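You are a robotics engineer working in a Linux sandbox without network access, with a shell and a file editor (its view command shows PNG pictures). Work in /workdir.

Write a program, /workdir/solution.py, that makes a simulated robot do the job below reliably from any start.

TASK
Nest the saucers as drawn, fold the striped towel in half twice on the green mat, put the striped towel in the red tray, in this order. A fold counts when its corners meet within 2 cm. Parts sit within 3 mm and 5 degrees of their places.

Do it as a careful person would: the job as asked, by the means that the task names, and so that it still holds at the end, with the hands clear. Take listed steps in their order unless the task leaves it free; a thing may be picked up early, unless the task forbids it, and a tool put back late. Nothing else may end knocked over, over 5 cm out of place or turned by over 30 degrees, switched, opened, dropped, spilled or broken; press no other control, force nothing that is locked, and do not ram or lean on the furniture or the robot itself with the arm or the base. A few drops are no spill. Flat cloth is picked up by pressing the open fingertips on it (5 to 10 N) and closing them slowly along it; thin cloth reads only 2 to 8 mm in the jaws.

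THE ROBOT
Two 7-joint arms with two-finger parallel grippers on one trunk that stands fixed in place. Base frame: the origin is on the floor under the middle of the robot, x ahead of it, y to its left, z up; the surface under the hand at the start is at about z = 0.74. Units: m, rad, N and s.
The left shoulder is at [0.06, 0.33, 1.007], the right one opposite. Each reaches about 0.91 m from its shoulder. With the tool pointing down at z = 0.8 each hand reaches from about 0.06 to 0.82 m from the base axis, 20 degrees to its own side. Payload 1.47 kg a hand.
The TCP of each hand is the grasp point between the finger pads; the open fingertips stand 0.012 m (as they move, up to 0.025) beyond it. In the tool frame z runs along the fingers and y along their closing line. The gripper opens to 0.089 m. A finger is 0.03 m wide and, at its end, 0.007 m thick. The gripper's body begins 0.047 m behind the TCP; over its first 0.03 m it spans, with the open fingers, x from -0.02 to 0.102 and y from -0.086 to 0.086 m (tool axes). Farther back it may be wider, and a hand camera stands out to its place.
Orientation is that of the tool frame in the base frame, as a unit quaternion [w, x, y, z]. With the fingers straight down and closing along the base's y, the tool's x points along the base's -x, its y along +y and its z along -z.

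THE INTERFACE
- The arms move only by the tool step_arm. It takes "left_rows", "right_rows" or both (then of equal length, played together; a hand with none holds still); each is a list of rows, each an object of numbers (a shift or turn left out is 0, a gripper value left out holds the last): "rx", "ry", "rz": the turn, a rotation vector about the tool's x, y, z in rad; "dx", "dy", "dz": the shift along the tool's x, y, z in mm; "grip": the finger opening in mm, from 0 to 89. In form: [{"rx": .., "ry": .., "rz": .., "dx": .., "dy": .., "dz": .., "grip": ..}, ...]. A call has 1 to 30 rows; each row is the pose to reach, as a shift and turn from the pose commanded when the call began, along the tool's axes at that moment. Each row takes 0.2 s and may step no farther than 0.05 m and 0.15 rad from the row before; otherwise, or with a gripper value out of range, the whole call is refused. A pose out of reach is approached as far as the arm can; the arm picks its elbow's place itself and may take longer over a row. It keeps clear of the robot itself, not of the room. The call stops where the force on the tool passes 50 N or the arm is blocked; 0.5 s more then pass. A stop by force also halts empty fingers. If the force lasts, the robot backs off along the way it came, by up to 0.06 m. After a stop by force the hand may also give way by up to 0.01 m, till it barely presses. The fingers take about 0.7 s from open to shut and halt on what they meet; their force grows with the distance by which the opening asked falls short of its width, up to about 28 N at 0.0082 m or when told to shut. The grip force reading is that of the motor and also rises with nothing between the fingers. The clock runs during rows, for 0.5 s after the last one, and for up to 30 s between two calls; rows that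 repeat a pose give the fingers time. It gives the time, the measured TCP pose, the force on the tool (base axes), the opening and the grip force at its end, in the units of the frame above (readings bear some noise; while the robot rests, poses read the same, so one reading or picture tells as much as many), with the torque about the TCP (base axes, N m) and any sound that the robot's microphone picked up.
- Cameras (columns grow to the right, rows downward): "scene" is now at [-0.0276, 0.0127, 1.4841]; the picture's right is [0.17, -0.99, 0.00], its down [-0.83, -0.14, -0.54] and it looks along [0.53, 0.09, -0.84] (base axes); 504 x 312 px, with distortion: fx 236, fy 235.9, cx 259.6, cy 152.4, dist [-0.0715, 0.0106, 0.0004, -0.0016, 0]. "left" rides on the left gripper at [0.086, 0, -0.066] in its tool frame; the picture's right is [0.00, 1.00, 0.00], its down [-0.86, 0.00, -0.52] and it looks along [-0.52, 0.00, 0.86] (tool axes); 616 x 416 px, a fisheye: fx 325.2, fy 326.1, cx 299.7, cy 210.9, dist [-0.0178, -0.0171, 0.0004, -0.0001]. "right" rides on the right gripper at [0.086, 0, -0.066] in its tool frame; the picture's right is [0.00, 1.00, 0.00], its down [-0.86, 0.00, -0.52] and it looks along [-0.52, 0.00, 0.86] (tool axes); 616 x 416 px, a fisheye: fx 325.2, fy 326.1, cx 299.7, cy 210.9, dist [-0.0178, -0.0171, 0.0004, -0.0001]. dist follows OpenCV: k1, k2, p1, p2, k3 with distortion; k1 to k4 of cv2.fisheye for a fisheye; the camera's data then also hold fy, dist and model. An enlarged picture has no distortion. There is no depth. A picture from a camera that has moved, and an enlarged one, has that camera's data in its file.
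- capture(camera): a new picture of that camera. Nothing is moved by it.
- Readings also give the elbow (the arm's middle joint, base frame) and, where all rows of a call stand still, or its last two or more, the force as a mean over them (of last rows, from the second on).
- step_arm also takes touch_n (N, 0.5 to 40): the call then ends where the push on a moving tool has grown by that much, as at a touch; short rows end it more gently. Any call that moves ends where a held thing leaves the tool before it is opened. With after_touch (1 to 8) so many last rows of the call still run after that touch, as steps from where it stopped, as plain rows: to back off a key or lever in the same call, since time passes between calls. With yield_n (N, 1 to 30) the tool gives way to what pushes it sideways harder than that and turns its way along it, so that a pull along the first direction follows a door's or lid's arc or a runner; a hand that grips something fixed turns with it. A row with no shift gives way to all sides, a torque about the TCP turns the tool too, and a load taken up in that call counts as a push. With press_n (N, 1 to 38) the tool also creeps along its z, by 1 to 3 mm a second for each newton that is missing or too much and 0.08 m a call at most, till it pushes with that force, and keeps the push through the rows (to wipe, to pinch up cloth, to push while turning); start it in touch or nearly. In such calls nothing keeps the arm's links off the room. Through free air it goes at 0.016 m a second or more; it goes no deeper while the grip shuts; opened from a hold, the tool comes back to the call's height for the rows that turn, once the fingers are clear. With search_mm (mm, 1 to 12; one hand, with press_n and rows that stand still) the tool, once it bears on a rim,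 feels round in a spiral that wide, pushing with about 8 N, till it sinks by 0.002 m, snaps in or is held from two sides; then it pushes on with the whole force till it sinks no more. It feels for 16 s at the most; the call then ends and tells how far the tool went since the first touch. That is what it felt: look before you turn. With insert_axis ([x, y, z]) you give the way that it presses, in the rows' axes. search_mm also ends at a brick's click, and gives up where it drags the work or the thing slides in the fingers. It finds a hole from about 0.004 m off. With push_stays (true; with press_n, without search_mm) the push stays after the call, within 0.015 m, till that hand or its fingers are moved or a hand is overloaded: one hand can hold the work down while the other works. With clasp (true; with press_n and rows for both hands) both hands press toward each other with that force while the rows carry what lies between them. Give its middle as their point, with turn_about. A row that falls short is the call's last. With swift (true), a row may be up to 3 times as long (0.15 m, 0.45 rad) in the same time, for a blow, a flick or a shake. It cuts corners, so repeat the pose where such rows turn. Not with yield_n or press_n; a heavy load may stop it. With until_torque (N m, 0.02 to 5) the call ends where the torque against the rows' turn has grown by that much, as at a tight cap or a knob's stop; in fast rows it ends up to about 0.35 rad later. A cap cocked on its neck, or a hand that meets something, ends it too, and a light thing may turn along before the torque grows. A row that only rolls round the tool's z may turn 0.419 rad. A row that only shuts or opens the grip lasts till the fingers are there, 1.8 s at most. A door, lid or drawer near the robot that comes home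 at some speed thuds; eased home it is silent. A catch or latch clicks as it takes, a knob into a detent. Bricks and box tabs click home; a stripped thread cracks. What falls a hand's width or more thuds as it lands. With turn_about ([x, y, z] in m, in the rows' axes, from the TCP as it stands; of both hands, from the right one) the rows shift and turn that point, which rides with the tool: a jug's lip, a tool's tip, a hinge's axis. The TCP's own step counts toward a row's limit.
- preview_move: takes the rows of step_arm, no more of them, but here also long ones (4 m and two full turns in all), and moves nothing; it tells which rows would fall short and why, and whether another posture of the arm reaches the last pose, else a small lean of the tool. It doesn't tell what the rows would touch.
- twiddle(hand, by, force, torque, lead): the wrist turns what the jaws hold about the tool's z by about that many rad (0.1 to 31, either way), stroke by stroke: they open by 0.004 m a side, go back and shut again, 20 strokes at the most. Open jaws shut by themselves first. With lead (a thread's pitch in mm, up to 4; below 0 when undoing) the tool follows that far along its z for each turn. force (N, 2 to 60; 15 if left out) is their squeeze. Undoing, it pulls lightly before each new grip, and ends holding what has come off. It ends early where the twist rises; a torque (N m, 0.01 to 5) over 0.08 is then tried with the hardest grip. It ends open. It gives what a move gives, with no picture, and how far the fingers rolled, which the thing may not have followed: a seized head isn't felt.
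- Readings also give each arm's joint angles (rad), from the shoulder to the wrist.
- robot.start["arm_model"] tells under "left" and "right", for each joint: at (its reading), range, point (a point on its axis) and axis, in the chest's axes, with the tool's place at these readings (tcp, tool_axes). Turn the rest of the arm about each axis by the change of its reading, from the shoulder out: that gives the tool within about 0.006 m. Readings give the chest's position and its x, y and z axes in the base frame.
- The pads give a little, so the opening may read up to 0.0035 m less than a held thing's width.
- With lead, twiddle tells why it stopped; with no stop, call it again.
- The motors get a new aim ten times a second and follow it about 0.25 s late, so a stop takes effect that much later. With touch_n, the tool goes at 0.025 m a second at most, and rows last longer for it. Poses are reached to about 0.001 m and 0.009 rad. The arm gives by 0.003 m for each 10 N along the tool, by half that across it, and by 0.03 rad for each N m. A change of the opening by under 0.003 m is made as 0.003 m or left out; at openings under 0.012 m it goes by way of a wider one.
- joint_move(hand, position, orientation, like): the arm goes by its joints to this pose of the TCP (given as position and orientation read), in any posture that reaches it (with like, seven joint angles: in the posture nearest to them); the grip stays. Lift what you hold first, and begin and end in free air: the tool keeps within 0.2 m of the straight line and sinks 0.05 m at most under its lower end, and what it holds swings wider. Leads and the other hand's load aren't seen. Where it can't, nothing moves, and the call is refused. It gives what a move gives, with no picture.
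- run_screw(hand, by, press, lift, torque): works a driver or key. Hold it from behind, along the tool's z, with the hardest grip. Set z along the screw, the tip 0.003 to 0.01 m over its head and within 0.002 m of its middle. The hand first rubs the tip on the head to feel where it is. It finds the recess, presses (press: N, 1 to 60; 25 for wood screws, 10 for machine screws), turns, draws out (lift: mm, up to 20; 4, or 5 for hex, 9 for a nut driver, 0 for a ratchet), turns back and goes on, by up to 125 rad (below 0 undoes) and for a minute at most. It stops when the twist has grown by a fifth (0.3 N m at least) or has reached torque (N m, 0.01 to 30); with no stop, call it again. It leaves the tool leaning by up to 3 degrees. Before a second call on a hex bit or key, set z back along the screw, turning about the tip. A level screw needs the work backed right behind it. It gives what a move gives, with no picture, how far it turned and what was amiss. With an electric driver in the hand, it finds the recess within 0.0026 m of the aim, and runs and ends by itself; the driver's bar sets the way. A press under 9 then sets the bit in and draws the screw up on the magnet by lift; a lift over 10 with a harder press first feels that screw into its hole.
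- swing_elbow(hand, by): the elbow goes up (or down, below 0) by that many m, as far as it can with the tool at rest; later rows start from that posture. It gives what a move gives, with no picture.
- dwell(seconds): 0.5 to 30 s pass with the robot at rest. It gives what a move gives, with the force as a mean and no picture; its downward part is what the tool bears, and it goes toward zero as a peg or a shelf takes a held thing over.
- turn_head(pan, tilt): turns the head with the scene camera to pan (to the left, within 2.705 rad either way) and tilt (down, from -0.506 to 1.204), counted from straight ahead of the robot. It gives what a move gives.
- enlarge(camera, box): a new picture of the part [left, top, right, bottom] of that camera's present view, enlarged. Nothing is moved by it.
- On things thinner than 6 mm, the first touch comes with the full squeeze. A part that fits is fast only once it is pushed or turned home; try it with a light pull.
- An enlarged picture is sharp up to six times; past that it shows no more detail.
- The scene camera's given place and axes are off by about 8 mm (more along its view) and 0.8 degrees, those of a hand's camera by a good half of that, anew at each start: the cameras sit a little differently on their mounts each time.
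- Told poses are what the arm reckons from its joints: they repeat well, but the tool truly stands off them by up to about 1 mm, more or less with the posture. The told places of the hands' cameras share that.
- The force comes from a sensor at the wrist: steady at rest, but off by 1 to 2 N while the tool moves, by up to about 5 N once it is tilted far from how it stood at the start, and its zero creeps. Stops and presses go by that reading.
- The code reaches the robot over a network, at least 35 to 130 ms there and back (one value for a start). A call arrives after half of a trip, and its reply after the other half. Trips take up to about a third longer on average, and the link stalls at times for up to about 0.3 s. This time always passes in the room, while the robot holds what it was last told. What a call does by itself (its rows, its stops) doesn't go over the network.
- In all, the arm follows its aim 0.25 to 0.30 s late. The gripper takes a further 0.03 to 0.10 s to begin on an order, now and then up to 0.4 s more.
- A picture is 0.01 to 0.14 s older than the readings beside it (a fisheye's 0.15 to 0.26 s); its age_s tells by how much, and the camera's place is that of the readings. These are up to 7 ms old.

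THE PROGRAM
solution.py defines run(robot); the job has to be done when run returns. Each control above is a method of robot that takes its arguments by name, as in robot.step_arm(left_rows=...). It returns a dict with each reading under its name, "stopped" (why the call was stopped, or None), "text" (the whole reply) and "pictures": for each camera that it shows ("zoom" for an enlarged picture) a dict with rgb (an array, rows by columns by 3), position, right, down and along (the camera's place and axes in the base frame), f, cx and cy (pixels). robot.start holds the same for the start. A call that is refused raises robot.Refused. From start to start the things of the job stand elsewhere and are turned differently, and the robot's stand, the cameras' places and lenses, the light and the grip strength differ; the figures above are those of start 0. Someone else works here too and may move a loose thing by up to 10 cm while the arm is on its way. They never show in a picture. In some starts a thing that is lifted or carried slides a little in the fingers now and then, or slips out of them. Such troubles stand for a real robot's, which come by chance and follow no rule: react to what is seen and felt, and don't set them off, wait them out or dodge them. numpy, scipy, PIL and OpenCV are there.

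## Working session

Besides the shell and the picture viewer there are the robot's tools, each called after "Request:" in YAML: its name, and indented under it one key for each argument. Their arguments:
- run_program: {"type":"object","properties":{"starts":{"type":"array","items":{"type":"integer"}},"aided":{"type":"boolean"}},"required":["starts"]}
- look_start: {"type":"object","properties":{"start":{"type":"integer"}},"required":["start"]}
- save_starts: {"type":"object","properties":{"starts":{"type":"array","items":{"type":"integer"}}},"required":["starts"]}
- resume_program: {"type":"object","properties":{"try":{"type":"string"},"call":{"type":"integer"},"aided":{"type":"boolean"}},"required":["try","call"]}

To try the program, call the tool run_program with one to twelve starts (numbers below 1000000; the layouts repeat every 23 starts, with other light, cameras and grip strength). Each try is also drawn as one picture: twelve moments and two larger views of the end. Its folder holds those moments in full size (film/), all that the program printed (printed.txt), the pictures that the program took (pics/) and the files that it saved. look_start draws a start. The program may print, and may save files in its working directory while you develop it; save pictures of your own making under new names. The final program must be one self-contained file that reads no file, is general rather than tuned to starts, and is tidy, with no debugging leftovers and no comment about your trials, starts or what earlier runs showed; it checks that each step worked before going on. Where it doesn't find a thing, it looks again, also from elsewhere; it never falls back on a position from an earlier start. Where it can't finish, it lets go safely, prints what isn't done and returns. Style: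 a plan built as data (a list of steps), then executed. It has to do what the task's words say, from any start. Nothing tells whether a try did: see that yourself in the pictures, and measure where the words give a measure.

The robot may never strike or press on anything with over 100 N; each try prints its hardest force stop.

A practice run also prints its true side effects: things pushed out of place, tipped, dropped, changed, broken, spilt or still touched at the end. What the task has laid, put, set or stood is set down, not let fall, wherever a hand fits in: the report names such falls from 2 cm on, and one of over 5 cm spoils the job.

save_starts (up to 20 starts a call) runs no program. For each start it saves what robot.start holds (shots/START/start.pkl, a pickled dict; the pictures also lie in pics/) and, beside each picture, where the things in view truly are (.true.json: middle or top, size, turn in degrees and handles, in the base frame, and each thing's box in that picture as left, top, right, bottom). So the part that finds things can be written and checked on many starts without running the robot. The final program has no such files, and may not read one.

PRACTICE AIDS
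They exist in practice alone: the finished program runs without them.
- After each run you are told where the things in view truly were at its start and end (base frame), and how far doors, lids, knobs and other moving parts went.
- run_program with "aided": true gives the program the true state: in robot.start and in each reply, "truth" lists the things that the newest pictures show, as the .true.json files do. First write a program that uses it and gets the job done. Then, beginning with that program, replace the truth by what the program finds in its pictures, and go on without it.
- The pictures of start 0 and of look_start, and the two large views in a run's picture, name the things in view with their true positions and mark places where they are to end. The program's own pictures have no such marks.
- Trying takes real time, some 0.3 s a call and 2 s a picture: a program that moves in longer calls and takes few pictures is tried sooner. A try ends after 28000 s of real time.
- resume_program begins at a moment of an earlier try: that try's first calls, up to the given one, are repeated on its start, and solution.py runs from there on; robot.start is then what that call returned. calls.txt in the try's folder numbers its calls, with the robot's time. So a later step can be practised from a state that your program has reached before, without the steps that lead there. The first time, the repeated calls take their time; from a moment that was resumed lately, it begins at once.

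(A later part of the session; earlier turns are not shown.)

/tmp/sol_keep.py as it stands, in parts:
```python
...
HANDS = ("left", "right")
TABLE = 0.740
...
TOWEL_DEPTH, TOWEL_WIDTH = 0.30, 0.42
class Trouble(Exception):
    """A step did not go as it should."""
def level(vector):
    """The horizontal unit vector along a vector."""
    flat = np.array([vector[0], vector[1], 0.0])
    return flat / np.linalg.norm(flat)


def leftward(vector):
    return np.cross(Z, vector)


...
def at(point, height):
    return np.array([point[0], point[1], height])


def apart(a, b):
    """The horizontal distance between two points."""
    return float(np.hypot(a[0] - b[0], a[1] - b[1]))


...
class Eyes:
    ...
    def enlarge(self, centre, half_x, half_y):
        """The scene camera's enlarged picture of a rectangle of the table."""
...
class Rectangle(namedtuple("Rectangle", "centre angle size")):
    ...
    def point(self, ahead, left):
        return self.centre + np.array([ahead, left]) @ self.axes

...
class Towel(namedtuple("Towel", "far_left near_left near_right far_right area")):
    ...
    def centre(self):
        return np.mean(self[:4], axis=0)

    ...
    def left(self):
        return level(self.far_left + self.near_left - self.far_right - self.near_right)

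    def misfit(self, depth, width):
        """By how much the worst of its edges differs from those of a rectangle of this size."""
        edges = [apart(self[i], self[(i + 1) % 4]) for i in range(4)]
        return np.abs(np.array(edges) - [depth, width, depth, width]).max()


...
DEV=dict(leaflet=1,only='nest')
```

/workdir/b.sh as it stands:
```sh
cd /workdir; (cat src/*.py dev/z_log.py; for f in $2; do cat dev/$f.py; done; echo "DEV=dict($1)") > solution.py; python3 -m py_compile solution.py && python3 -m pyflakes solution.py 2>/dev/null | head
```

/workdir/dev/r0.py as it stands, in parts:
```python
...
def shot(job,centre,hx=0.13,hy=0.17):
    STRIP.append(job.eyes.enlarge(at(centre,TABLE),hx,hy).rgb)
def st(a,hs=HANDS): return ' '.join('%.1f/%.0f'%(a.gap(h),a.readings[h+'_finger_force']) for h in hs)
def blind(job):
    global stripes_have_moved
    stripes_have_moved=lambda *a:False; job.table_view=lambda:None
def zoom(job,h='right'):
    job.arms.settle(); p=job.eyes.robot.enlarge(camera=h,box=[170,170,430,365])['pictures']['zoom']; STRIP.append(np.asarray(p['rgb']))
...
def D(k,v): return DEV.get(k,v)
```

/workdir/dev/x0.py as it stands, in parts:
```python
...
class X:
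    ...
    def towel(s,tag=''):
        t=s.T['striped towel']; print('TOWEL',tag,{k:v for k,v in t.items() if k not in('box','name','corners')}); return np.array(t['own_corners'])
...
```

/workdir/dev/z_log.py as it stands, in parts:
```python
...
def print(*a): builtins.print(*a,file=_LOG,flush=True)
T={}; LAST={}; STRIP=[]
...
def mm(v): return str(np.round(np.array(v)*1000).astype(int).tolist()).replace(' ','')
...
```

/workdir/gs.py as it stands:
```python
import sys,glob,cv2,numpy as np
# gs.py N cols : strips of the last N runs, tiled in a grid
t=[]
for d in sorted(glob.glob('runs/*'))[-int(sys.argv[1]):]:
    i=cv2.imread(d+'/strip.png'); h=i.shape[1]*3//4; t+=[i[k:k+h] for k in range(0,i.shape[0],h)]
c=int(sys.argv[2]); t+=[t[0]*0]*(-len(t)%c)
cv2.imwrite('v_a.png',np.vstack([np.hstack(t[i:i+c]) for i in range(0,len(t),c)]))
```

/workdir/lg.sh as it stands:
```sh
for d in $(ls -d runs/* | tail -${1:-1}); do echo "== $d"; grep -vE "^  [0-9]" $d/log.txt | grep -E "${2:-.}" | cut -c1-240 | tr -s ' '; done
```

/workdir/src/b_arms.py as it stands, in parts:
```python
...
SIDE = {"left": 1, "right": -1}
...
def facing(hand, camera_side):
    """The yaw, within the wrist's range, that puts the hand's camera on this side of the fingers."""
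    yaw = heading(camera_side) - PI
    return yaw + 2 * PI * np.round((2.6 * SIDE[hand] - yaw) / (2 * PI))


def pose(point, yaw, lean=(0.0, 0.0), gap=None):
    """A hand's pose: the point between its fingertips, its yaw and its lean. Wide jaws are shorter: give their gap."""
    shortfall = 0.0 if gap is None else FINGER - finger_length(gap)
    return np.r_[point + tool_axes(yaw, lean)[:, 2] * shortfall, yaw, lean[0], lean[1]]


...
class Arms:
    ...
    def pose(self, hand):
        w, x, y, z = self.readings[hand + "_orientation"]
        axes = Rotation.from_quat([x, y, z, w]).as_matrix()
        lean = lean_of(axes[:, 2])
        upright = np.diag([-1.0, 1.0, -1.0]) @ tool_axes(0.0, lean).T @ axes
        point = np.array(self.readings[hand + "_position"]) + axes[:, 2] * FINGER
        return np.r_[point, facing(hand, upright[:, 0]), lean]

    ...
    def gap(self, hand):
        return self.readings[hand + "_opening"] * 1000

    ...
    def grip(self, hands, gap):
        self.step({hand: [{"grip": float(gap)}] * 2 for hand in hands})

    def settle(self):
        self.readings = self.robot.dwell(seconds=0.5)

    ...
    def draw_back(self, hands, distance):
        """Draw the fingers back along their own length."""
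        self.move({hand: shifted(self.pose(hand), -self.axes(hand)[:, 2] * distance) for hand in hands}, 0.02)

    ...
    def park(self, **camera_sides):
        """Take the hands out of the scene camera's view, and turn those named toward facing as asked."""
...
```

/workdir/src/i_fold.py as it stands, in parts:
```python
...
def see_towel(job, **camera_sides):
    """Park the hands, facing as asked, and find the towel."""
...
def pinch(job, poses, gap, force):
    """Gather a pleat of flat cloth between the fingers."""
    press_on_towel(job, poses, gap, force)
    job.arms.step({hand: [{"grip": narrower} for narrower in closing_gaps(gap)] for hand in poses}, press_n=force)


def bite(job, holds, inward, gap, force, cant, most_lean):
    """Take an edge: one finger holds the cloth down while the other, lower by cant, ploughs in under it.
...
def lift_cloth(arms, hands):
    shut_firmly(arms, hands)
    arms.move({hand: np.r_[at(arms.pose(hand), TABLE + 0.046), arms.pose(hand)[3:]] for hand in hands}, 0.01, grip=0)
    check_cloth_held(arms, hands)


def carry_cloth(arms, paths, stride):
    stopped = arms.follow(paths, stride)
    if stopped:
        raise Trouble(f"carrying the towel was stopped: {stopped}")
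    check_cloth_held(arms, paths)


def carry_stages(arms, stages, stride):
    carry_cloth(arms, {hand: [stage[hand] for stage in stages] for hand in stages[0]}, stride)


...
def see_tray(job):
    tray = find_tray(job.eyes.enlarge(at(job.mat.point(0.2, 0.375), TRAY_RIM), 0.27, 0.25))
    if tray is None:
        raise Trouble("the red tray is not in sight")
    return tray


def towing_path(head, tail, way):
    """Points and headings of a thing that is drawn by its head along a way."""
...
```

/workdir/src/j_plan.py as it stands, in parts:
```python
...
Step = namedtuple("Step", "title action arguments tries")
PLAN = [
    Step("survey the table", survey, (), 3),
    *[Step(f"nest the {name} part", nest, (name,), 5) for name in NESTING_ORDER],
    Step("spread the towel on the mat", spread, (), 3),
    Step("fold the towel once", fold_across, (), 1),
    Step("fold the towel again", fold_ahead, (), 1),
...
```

Request:
resume_program:
  try: "121_start2"
  call: 113
  aided: true

```text
start 2: the program ran to its end; ended at 243 s after 40 calls; force stops 0; side effects: none; picture: runs/148_start2/film.png
truly, at the start (base frame, m): blue mixing saucer middle [0.295, -0.347, 0.755], turned -71.0 degrees; green mixing saucer middle [0.503, -0.18, 0.755], turned 83.0 degrees; yellow mixing saucer middle [0.405, -0.156, 0.755], turned 110.0 degrees; orange mixing saucer middle [0.593, -0.335, 0.755], turned 157.0 degrees; red mixing saucer middle [0.43, -0.354, 0.755], turned -104.0 degrees; saucer lid middle [0.279, -0.161, 0.759], turned 6.0 degrees; striped towel middle [0.371, 0.467, 0.732], its own corners [[0.49, 0.613, 0.635], [0.198, 0.625, 0.682], [0.258, 0.246, 0.742], [0.553, 0.295, 0.744]], 86% lying open; green mat top [0.475, 0.1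, 0.74], turned -90.0 degrees; linen tray top [0.675, 0.475, 0.744], turned -90.0 degrees; saucer board middle [0.475, -0.255, 0.743], turned -90.0 degrees; saucer stand middle [0.605, -0.207, 0.753], turned -90.0 degrees; red tray middle [0.675, 0.475, 0.752], turned -90.0 degrees
truly, at the end (base frame, m): blue mixing saucer middle [0.295, -0.347, 0.755], turned -71.0 degrees; green mixing saucer middle [0.503, -0.18, 0.755], turned 83.0 degrees; yellow mixing saucer middle [0.405, -0.156, 0.755], turned 110.0 degrees; orange mixing saucer middle [0.593, -0.335, 0.755], turned 157.0 degrees; red mixing saucer middle [0.43, -0.354, 0.755], turned -104.0 degrees; saucer lid middle [0.279, -0.161, 0.759], turned 6.0 degrees; striped towel middle [0.696, 0.481, 0.749], its own corners [[0.598, 0.4, 0.745], [0.605, 0.409, 0.746], [0.592, 0.42, 0.745], [0.589, 0.412, 0.753]], 28% lying open; green mat top [0.475, 0.1, 0.74], turned -90.0 degrees; linen tray top [0.675, 0.475, 0.744], turned -90.0 degrees; saucer board middle [0.475, -0.255, 0.743], turned -90.0 degrees; red tray middle [0.675, 0.475, 0.752], turned -90.0 degrees; saucer stand middle [0.605, -0.207, 0.753], turned -90.0 degrees
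truly, parts that move: light switch rocker turns from -7 (shut) to 7 (open) degrees: 7 at the start, 7 to 7 on the way, 7 at the end
```

```bash
cd /workdir; sh lg.sh 1 "^(P|END|CRASH|  +#)"; python3 gs.py 1 5
```

```text
== runs/148_start2
P start [-11,24,0] [4,11,1] [-10,13,8] max 26
P lifted 8.4/19 [-10,24,0] [5,11,1] [-9,12,8] max 26
P tow [-7,23,0] [5,11,1] [-10,13,8] max 24
P tow [-6,23,0] [6,11,1] [-9,13,8] max 23
P tow [-9,22,0] [5,11,1] [-11,11,4] max 24
P tow [0,20,7] [5,10,-7] [-4,12,15] max 24
P tow [-6,21,0] [7,9,1] [-9,12,8] max 22
P tray [-6,20,0] [7,9,1] [-9,12,8] max 21
```

View /workdir/v_a.png

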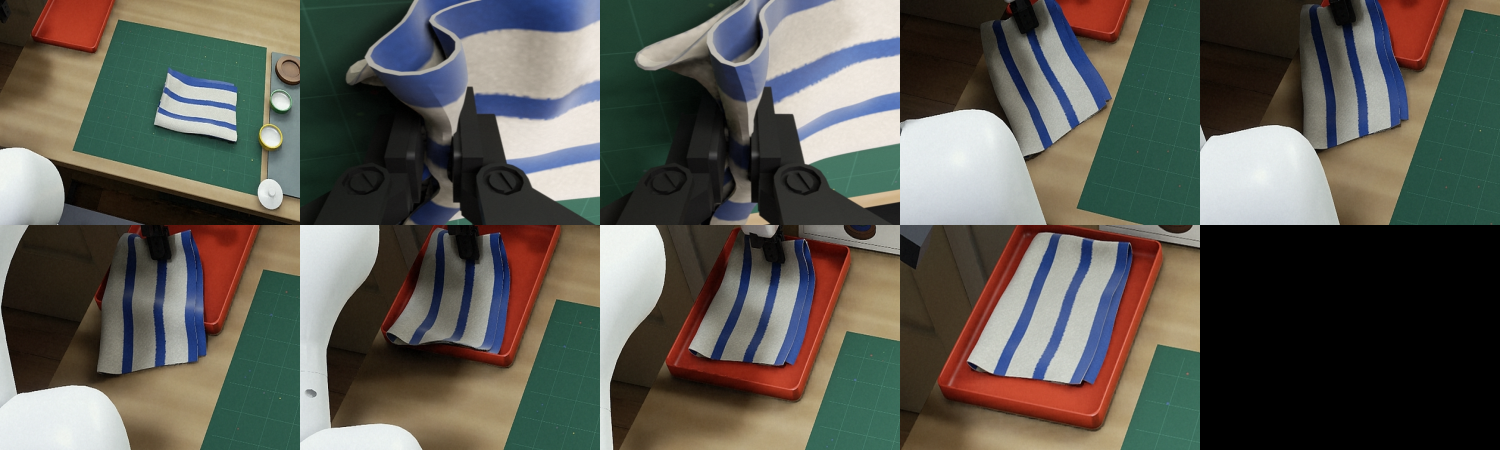

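```bash
cd /workdir; cat > dev/s3.py <<'EOF'
def quad(job,tag,fw):
    job.eyes.robot.capture(camera='scene'); t=T['striped towel']; c=np.array(t['own_corners'])
    R=np.array([fw,leftward(fw),Z]); print('P',tag,'T-B far',mm(R@(c[3]-c[0])),'near',mm(R@(c[2]-c[1])),'Bn-Bf',mm(R@(c[1]-c[0])),'max %.0f'%(1000*np.linalg.norm(c[:,None]-c[None],axis=2).max()))
def main(job):
    arms=job.arms; towel=see_towel(job,left=X); blind(job)
    side=level(towel.far_left-towel.near_left); forward=leftward(side); spine=(towel.far_left+towel.near_left)/2+side*D('off',0.0); d=D('d',0.042)
    quad(job,'start',forward)
    bite(job,{"left":(spine-forward*d,facing("left",side))},-forward,d*1000+16,9,D('cant',0.007),D('ml',0.18))
    lift_cloth(arms,["left"]); quad(job,'lifted '+st(arms,['left']),forward)
    head=at(arms.pose("left"),TABLE); L=0.205-d; yaw=facing('left',side)
    for H in D('Hs',[0.12,0.2]):
        back=L-np.sqrt(max(L*L-H*H,0))
        carry_cloth(arms,{'left':[pose(head-forward*back*0.5+Z*H*0.7,yaw),pose(head-forward*back+Z*H,yaw)]},0.012); quad(job,'up',forward); shot(job,head-forward*0.06+Z*H/2,0.15,0.19)
        carry_cloth(arms,{'left':[pose(head-forward*back*0.4+Z*H*0.6,yaw),pose(head+forward*0.02+Z*0.03,yaw,-forward[:2]*0.2)]},0.012); quad(job,'down',forward); shot(job,head-forward*0.06,0.15,0.19)
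        head=head+forward*0.02
    arms.grip(["left"],22); arms.draw_back(["left"],0.08); arms.park(); quad(job,'end',forward); shot(job,head-forward*0.06,0.14,0.15)
EOF
sh b.sh "$(cat dev/m2.txt),v=1" "r0 s3"
```

```text
(no output)
```

Request:
resume_program:
  try: "121_start2"
  call: 113
  aided: true

```text
start 2: the program ran to its end; ended at 237 s after 30 calls; force stops 0; side effects: none; picture: runs/149_start2/film.png
truly, at the start (base frame, m): blue mixing saucer middle [0.295, -0.347, 0.755], turned -71.0 degrees; green mixing saucer middle [0.503, -0.18, 0.755], turned 83.0 degrees; yellow mixing saucer middle [0.405, -0.156, 0.755], turned 110.0 degrees; orange mixing saucer middle [0.593, -0.335, 0.755], turned 157.0 degrees; red mixing saucer middle [0.43, -0.354, 0.755], turned -104.0 degrees; saucer lid middle [0.279, -0.161, 0.759], turned 6.0 degrees; striped towel middle [0.371, 0.467, 0.732], its own corners [[0.49, 0.613, 0.635], [0.198, 0.625, 0.682], [0.258, 0.246, 0.742], [0.553, 0.295, 0.744]], 86% lying open; green mat top [0.475, 0.1, 0.74], turned -90.0 degrees; linen tray top [0.675, 0.475, 0.744], turned -90.0 degrees; saucer board middle [0.475, -0.255, 0.743], turned -90.0 degrees; saucer stand middle [0.605, -0.207, 0.753], turned -90.0 degrees; red tray middle [0.675, 0.475, 0.752], turned -90.0 degrees
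truly, at the end (base frame, m): blue mixing saucer middle [0.295, -0.347, 0.755], turned -71.0 degrees; green mixing saucer middle [0.503, -0.18, 0.755], turned 83.0 degrees; yellow mixing saucer middle [0.405, -0.156, 0.755], turned 110.0 degrees; orange mixing saucer middle [0.593, -0.335, 0.755], turned 157.0 degrees; red mixing saucer middle [0.43, -0.354, 0.755], turned -104.0 degrees; saucer lid middle [0.279, -0.161, 0.759], turned 6.0 degrees; striped towel middle [0.441, 0.082, 0.749], its own corners [[0.52, -0.009, 0.741], [0.509, 0.008, 0.742], [0.506, 0.014, 0.741], [0.51, -0.025, 0.744]], 26% lying open; green mat top [0.475, 0.1, 0.74], turned -90.0 degrees; linen tray top [0.675, 0.475, 0.744], turned -90.0 degrees; saucer board middle [0.475, -0.255, 0.743], turned -90.0 degrees; red tray middle [0.675, 0.475, 0.752], turned -90.0 degrees; saucer stand middle [0.605, -0.207, 0.753], turned -90.0 degrees
```

```bash
cd /workdir; sh lg.sh 1 "^(P|END|CRASH|  +#)"; python3 gs.py 1 6
```

```text
== runs/149_start2
P start T-B far [-10,13,8] near [-14,13,-1] Bn-Bf [4,11,1] max 26
P lifted 8.7/18 T-B far [-9,12,8] near [-14,13,-1] Bn-Bf [5,11,1] max 26
P up T-B far [-10,12,7] near [-15,13,-1] Bn-Bf [5,11,1] max 26
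P down T-B far [-10,12,7] near [-14,13,-1] Bn-Bf [5,10,1] max 25
P up T-B far [-12,6,0] near [6,5,-13] Bn-Bf [5,12,5] max 27
P down T-B far [-17,9,3] near [5,3,-1] Bn-Bf [17,11,1] max 39
P end T-B far [-16,10,3] near [6,3,-1] Bn-Bf [17,11,1] max 39
```

View /workdir/v_a.png

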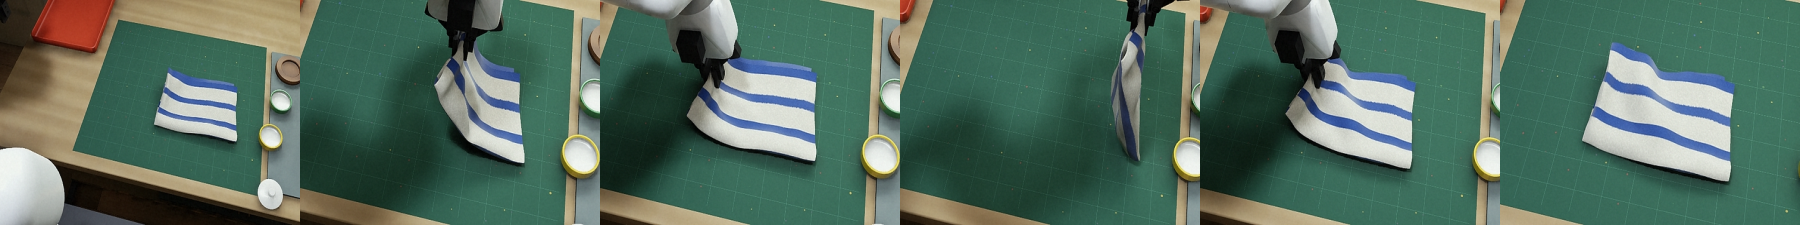

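```bash
cd /workdir; python3 - <<'EOF'
s=open('dev/s3.py').read()
s=s.replace(".max()))\n",".max()),'z',mm(c[:,2]-TABLE))\n")
i=s.index("    for H in")
s=s[:i]+'''    def P(f,h,ln=0.0): return pose(head+forward*f+Z*h,yaw,-forward[:2]*ln)
    carry_cloth(arms,{'left':[P(-0.04,0.11),P(-0.13,0.165),P(-0.2,0.195)]},0.012); arms.settle(); quad(job,'up',forward)
    h=D('h',0.15); dr=D('dr',0.09)
    carry_cloth(arms,{'left':[P(-0.2,0.178),P(-0.16,h)]},0.01); quad(job,'touch',forward)
    carry_cloth(arms,{'left':[P(-0.16+dr,h)]},0.012); quad(job,'drag',forward); shot(job,head-forward*0.1+Z*0.07,0.15,0.19)
    carry_cloth(arms,{'left':[P(-0.16+dr+0.07,0.1)]},0.012); quad(job,'mid',forward)
    carry_cloth(arms,{'left':[P(-0.16+dr+0.13,0.025,0.2)]},0.012); quad(job,'down',forward)
    arms.grip(["left"],22); arms.draw_back(["left"],0.08); arms.park(); quad(job,'end',forward); shot(job,head-forward*0.02,0.14,0.15)
'''
open('dev/s3.py','w').write(s)
EOF
sh b.sh "$(cat dev/m2.txt),v=1" "r0 s3"
```

```text
(no output)
```

Request:
resume_program:
  try: "121_start2"
  call: 113
  aided: true

```text
start 2: the program ran to its end; ended at 238 s after 30 calls; force stops 0; side effects: none; picture: runs/150_start2/film.png
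truly, at the start (base frame, m): blue mixing saucer middle [0.295, -0.347, 0.755], turned -71.0 degrees; green mixing saucer middle [0.503, -0.18, 0.755], turned 83.0 degrees; yellow mixing saucer middle [0.405, -0.156, 0.755], turned 110.0 degrees; orange mixing saucer middle [0.593, -0.335, 0.755], turned 157.0 degrees; red mixing saucer middle [0.43, -0.354, 0.755], turned -104.0 degrees; saucer lid middle [0.279, -0.161, 0.759], turned 6.0 degrees; striped towel middle [0.371, 0.467, 0.732], its own corners [[0.49, 0.613, 0.635], [0.198, 0.625, 0.682], [0.258, 0.246, 0.742], [0.553, 0.295, 0.744]], 86% lying open; green mat top [0.475, 0.1, 0.74], turned -90.0 degrees; linen tray top [0.675, 0.475, 0.744], turned -90.0 degrees; saucer board middle [0.475, -0.255, 0.743], turned -90.0 degrees; saucer stand middle [0.605, -0.207, 0.753], turned -90.0 degrees; red tray middle [0.675, 0.475, 0.752], turned -90.0 degrees
truly, at the end (base frame, m): blue mixing saucer middle [0.295, -0.347, 0.755], turned -71.0 degrees; green mixing saucer middle [0.503, -0.18, 0.755], turned 83.0 degrees; yellow mixing saucer middle [0.405, -0.156, 0.755], turned 110.0 degrees; orange mixing saucer middle [0.593, -0.335, 0.755], turned 157.0 degrees; red mixing saucer middle [0.43, -0.354, 0.755], turned -104.0 degrees; saucer lid middle [0.279, -0.161, 0.759], turned 6.0 degrees; striped towel middle [0.448, 0.098, 0.745], its own corners [[0.523, -0.008, 0.743], [0.515, 0.004, 0.742], [0.511, -0.004, 0.741], [0.518, -0.009, 0.75]], 28% lying open; green mat top [0.475, 0.1, 0.74], turned -90.0 degrees; linen tray top [0.675, 0.475, 0.744], turned -90.0 degrees; saucer board middle [0.475, -0.255, 0.743], turned -90.0 degrees; red tray middle [0.675, 0.475, 0.752], turned -90.0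 degrees; saucer stand middle [0.605, -0.207, 0.753], turned -90.0 degrees
```

```bash
cd /workdir; sh lg.sh 1 "^(P|END|CRASH|  +#)"
```

```text
== runs/150_start2
P start T-B far [-10,13,8] near [-14,13,-1] Bn-Bf [4,11,1] max 26 z [1,2,1,9]
P lifted 8.7/19 T-B far [-9,13,8] near [-14,13,-1] Bn-Bf [5,11,1] max 26 z [1,2,1,9]
P up T-B far [-15,4,2] near [4,-1,-10] Bn-Bf [6,17,4] max 29 z [20,24,14,22]
P touch T-B far [-2,3,3] near [20,4,0] Bn-Bf [7,14,0] max 32 z [1,1,1,4]
P drag T-B far [-5,3,3] near [-8,4,-1] Bn-Bf [13,10,1] max 19 z [1,2,1,4]
P mid T-B far [-3,4,6] near [-8,4,-2] Bn-Bf [12,9,0] max 17 z [3,3,1,9]
P down T-B far [-2,5,7] near [-8,4,-1] Bn-Bf [11,8,-1] max 16 z [3,2,1,10]
P end T-B far [-1,5,7] near [-8,4,-1] Bn-Bf [12,8,-1] max 16 z [3,2,1,10]
```

```bash
cd /workdir; cat > dev/w1.py <<'EOF'
def D(k,v): return DEV.get(k,v)
def st(a,hs=HANDS): return ' '.join('%.1f'%a.gap(h) for h in hs)
def quad(job,tag,fw=Y):
    job.eyes.robot.capture(camera='scene'); t=T['striped towel']; c=np.array(t['own_corners']); d=1000*np.linalg.norm(c[:,None]-c[None],axis=2).max()
    R=np.array([fw,leftward(fw),Z])[:2]; print('P',tag,'F',mm(R@(c[3]-c[0])),'N',mm(R@(c[2]-c[1])),*(('Bn-Bf',mm(R@(c[1]-c[0])),'max %.0f'%d) if d<250 else ()))
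def shot(job,centre,hx=0.12,hy=0.15):
    if D('v',0): STRIP.append(job.eyes.enlarge(at(centre,TABLE),hx,hy).rgb)
def lies_ready(towel, mat):
    return (towel.misfit(TOWEL_DEPTH+0.002, TOWEL_WIDTH) < 0.01 and towel.left[1] > np.cos(0.07) and apart(towel.centre, folding_place(mat)) < 0.025)
def folding_place(mat):
    return np.array([np.clip(0.47, mat.centre[0] - 0.045, mat.centre[0] + 0.045), np.clip(0.0, mat.centre[1] - 0.025, mat.centre[1] + 0.025), TABLE])
def lay_down(arms, line, length, drag, lean, low):
    ahead = 0.04 + drag
    carry_stages(arms, [line(0.0, length + 0.01, 0.0), line(0.04, length - 0.018, lean*D('el',0.0)), line(ahead, length - 0.018, lean*D('el',0.0)),
                        line(ahead + 0.42 * length, 0.6 * length, lean*max(0.5,D('el',0.0))), line(ahead + 0.78 * length, low, lean)], 0.012)
def fold_across(job):
    arms = job.arms
    on_left = job.mat.centre[1] > 0.02
    ends = {"left": 1, "right": -1} if on_left else {"left": -1, "right": 1}
    towel = see_towel(job, **{hand: X * end for hand, end in ends.items()})
    ahead = -leftward(towel.left)
    holds = {1: (towel.far_left + towel.far_right) / 2 - ahead * 0.022, -1: (towel.near_left + towel.near_right) / 2 + ahead * 0.022}
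    pinch(job, {hand: pose(holds[end] + Z * 0.002, facing(hand, ahead * end)) for hand, end in ends.items()}, 44, 6)
    lift_cloth(arms, HANDS); g=st(arms)
    def line(y, height, lean):
        return {hand: pose(np.array([folding_place(job.mat)[0] + end * apart(*holds.values()) / 2, y, TABLE + height]),
                           facing(hand, X * end), (0.0, -lean)) for hand, end in ends.items()}
    touchdown = -0.03 if on_left else max(-0.17, job.stack.centre[1] + 0.16)
    raised = {hand: np.r_[at(arms.pose(hand), TABLE + 0.15), arms.pose(hand)[3], 0.0, 0.0] for hand in HANDS}
    carry_stages(arms, [raised, line((towel.centre[1] + touchdown) / 2, 0.222, 0.0), line(touchdown, 0.222, 0.0)], 0.015)
    carry_stages(arms, [line(touchdown + 0.01, 0.205, 0.0), line(touchdown + 0.21, 0.008, 0.3)], 0.012)
    arms.grip(HANDS, 25)
    arms.draw_back(HANDS, 0.07); quad(job,'fold1 '+g)
    if see_towel(job, left=Y, right=-Y).misfit(TOWEL_DEPTH, TOWEL_WIDTH / 2) > 0.03:
        raise Trouble("the first fold does not lie right")
def fold_ahead(job):
    a=job.arms; t=see_towel(job,left=Y,right=-Y)
    ahead=t.ahead; left=leftward(ahead); g=D('g',75); L=0.15-g/2000
    holds={"left":(t.far_left+t.near_left)/2-left*D('pi',0.025),"right":(t.far_right+t.near_right)/2+left*D('po',0.02)}
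    def spot(h,gap=None): return {k:pose(holds[k]+Z*h,facing(k,left*SIDE[k]),gap=gap) for k in HANDS}
    pinch(job,spot(0.002),g,D('F',8)); s=st(a); lift_cloth(a,HANDS); s+=' > '+st(a)
    half=apart(*holds.values())/2; y=max(0.0,job.mat.centre[1]-0.04) if job.mat.centre[1]>-0.02 else job.mat.centre[1]+0.05
    def line(f,h,lean): return {k:pose(np.array([0.60-f,y+half*SIDE[k],TABLE+h]),facing(k,Y*SIDE[k]),(lean,0.0)) for k in HANDS}
    carry_stages(a,[spot(0.09),spot(L+0.04),line(0,L+0.04,0)],0.015)
    lay_down(a,lambda f,h,l:line(f,h+0.007*(h>0.09),l),L,D('dr2',0.07),D('lean',0.6),0.014)
    a.grip(HANDS,20); a.draw_back(HANDS,0.07); quad(job,'fold2 '+s)
    if see_towel(job, left=X).misfit(TOWEL_DEPTH / 2, TOWEL_WIDTH / 2) > 0.05:
        raise Trouble("the second fold does not lie right")
def take_spine(job,towel):
    side=level(towel.far_left-towel.near_left); forward=leftward(side); d=D('d',0.042)
    bite(job,{"left":((towel.far_left+towel.near_left)/2-forward*d,facing("left",side))},-forward,d*1000+16,9,D('cant',0.007),0.18)
    lift_cloth(job.arms,["left"]); return forward
def square_up(job):
    arms=job.arms; towel=see_towel(job,left=X); shot(job,towel.centre); forward=take_spine(job,towel); g=st(arms,['left'])
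    now=arms.pose('left'); head=at(now,TABLE); L=0.21-D('d',0.042)
    start=np.array([job.mat.centre[0]-0.04,max(job.mat.centre[1]-0.1,-0.12),TABLE])
    def line(f,h,lean): return {'left':pose(start+Y*f+Z*h,facing('left',X),(0.0,-lean))}
    carry_stages(arms,[{'left':pose(head-forward*b+Z*h,now[3])} for b,h in ((0.04,0.11),(0.13,0.165),(0.16,0.2))]+[line(0,0.2,0)],0.012); arms.settle()
    lay_down(arms,line,L,D('dr',0.09),D('l3',0.2),0.025)
    arms.grip(["left"],22); arms.draw_back(["left"],0.08); arms.park(); quad(job,'squared '+g)
def stow(job):
    arms=job.arms; towel=see_towel(job,left=X); shot(job,towel.centre); tray=see_tray(job); forward=take_spine(job,towel); g=st(arms,['left'])
    head=at(arms.pose("left"),TABLE)
    way=[tray.point(-0.33,-0.06),tray.point(-0.25,0.04),tray.point(-0.17,0.03)]
    tp=towing_path(head,head-forward*0.13,way); n=len(tp); H=D('H',0.06)
    tp+=towing_path(tp[-1][0],tp[-1][0]-tp[-1][1]*0.13,[tray.point(-0.08,0.03),tray.point(0.06,0.005)])
    path=[pose(at(p,TABLE+(0.035 if i<n-3 else H if (p-tray.centre)[0]<-0.08 else 0.04)),facing("left",-leftward(f)),-f*0.2) for i,(p,f) in enumerate(tp)]
    carry_cloth(arms,{"left":path+[pose(at(tray.point(0.07,0.0),TABLE+0.02),path[-1][3],path[-1][4:]*2)]},0.02)
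    arms.grip(["left"],22); arms.draw_back(["left"],0.08); arms.park(); quad(job,'tray '+g,X); shot(job,tray.centre,0.14,0.17)
PLAN[-3:]=[Step(f.__name__,f,(),1) for f in (fold_across,fold_ahead,square_up,stow)]
def main(job):
    try:
        for f in (fold_across,fold_ahead,square_up,stow)[D('a',0):D('b',4)]: f(job)
    except Trouble as t: print('P',t)
EOF
sh b.sh "$(cat dev/m2.txt),v=1,a=1" "r0 w1"
```

```text
(no output)
```

Request:
resume_program:
  try: "135_start2"
  call: 77
  aided: true

```text
start 2: the program ran to its end; ended at 277 s after 63 calls; force stops 0; side effects: none; picture: runs/151_start2/film.png
truly, at the start (base frame, m): blue mixing saucer middle [0.295, -0.347, 0.755], turned -71.0 degrees; green mixing saucer middle [0.503, -0.18, 0.755], turned 83.0 degrees; yellow mixing saucer middle [0.405, -0.156, 0.755], turned 110.0 degrees; orange mixing saucer middle [0.593, -0.335, 0.755], turned 157.0 degrees; red mixing saucer middle [0.43, -0.354, 0.755], turned -104.0 degrees; saucer lid middle [0.279, -0.161, 0.759], turned 6.0 degrees; striped towel middle [0.371, 0.467, 0.732], its own corners [[0.49, 0.613, 0.635], [0.198, 0.625, 0.682], [0.258, 0.246, 0.742], [0.553, 0.295, 0.744]], 86% lying open; green mat top [0.475, 0.1, 0.74], turned -90.0 degrees; linen tray top [0.675, 0.475, 0.744], turned -90.0 degrees; saucer board middle [0.475, -0.255, 0.743], turned -90.0 degrees; saucer stand middle [0.605, -0.207, 0.753], turned -90.0 degrees; red tray middle [0.675, 0.475, 0.752], turned -90.0 degrees
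truly, at the end (base frame, m): blue mixing saucer middle [0.295, -0.347, 0.755], turned -71.0 degrees; green mixing saucer middle [0.503, -0.18, 0.755], turned 83.0 degrees; yellow mixing saucer middle [0.405, -0.156, 0.755], turned 110.0 degrees; orange mixing saucer middle [0.593, -0.335, 0.755], turned 157.0 degrees; red mixing saucer middle [0.43, -0.354, 0.755], turned -104.0 degrees; saucer lid middle [0.279, -0.161, 0.759], turned 6.0 degrees; striped towel middle [0.678, 0.479, 0.749], its own corners [[0.593, 0.379, 0.745], [0.584, 0.407, 0.746], [0.57, 0.42, 0.745], [0.573, 0.417, 0.751]], 30% lying open; green mat top [0.475, 0.1, 0.74], turned -90.0 degrees; linen tray top [0.675, 0.475, 0.744], turned -90.0 degrees; saucer board middle [0.475, -0.255, 0.743], turned -90.0 degrees; red tray middle [0.675, 0.475, 0.752], turned -90.0 degrees; saucer stand middle [0.605, -0.207, 0.753], turned -90.0 degrees
truly, parts that move: light switch rocker turns from -7 (shut) to 7 (open) degrees: 7 at the start, 7 to 7 on the way, 7 at the end
```

```bash
cd /workdir; sh lg.sh 1 "^(P|END|CRASH|  +#)"; python3 gs.py 1 6
```

```text
== runs/151_start2
P fold2 8.4 5.9 > 3.7 3.7 F [-18,31] N [-10,7] Bn-Bf [-8,27] max 38
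P squared 9.9 F [-20,36] N [-10,10] Bn-Bf [-9,27] max 42
P tray 5.9 F [-20,38] N [-14,13] Bn-Bf [-9,28] max 47
```

View /workdir/v_a.png

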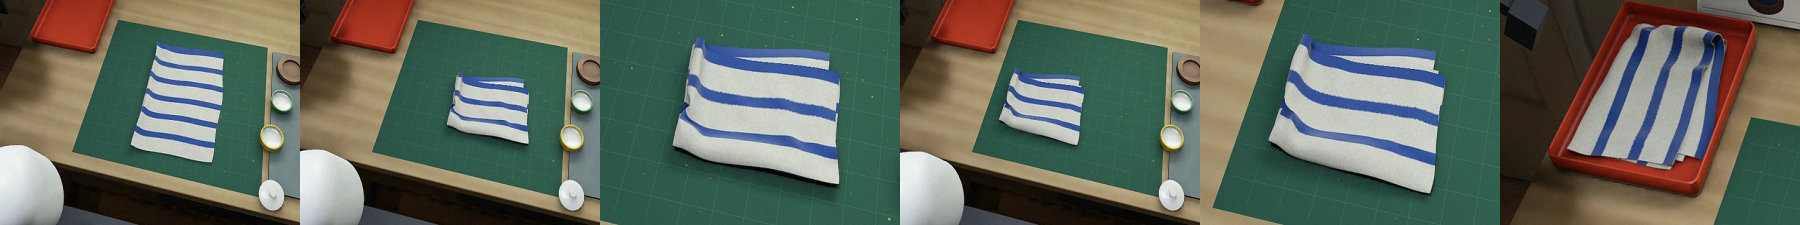

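```bash
cd /workdir; grep -E "^W|^P" runs/151_start2/log.txt | cut -c1-80; sed -n '98,106p' runs/151_start2/calls.txt | cut -c1-120
cat > dev/w2.py <<'EOF'
def square_up(job):
    arms=job.arms; towel=see_towel(job,left=X); quad(job,'before'); forward=take_spine(job,towel); g=st(arms,['left']); zoom(job,'left')
    now=arms.pose('left'); head=at(now,TABLE); L=0.21-D('d',0.042)
    start=np.array([job.mat.centre[0]-0.04,max(job.mat.centre[1]-0.1,-0.12),TABLE])
    def line(f,h,lean,x=0.0,lx=0.0): return {'left':pose(start+Y*f+Z*h+X*x,facing('left',X),(lx,-lean))}
    carry_stages(arms,[{'left':pose(head-forward*b+Z*h,now[3])} for b,h in ((0.04,0.11),(0.13,0.165),(0.16,0.2))]+[line(0,0.22,0)],0.012); arms.settle(); quad(job,'up '+g)
    for name,st_ in (('swing',[line(0.04*s,0.22,0) for s in (1,1,-1,-1)*4]),('lean',[line(0,0.22,0.5*s) for s in (1,-1)*2]),('side',[line(0,0.22,0,0.024*s) for s in (1,-1)*6]),('tilt',[line(0,0.22,0,0,0.45*s) for s in (1,-1)*2])):
        carry_stages(arms,st_+[line(0,0.22,0)],0.049); arms.settle(); arms.settle(); quad(job,name)
    STRIP.append(job.eyes.enlarge(start+Z*0.13,0.15,0.15).rgb)
    lay_down(arms,line,L,D('dr',0.09),D('l3',0.2),0.025)
    arms.grip(["left"],22); arms.draw_back(["left"],0.08); arms.park(); quad(job,'squared '+g); shot(job,start+Y*0.2)
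EOF
```

```text
W 4 at [1,17] rot 1 edges [304,212,301,209] F[-3,1] N[-5,-4]
P fold2 8.4 5.9 > 3.7 3.7 F [-18,31] N [-10,7] Bn-Bf [-8,27] max 38
W 25 at [-15,-8] rot 2 edges [152,220,174,190] FR[-31,-18,7] NR[-34,-18,0] NL[-2
P squared 9.9 F [-20,36] N [-10,10] Bn-Bf [-9,27] max 42
W 45 at [-35,118] rot -1 edges [152,220,185,190] FR[-36,-20,7] NR[-37,-19,0] NL[
P tray 5.9 F [-20,38] N [-14,13] Bn-Bf [-9,28] max 47
98 198.9 s step_arm
99 202.8 s step_arm
100 206.8 s joint_move
101 210.8 s joint_move
102 210.9 s enlarge
103 211.1 s enlarge
104 211.2 s enlarge
105 214.6 s step_arm
106 215.6 s step_arm
```

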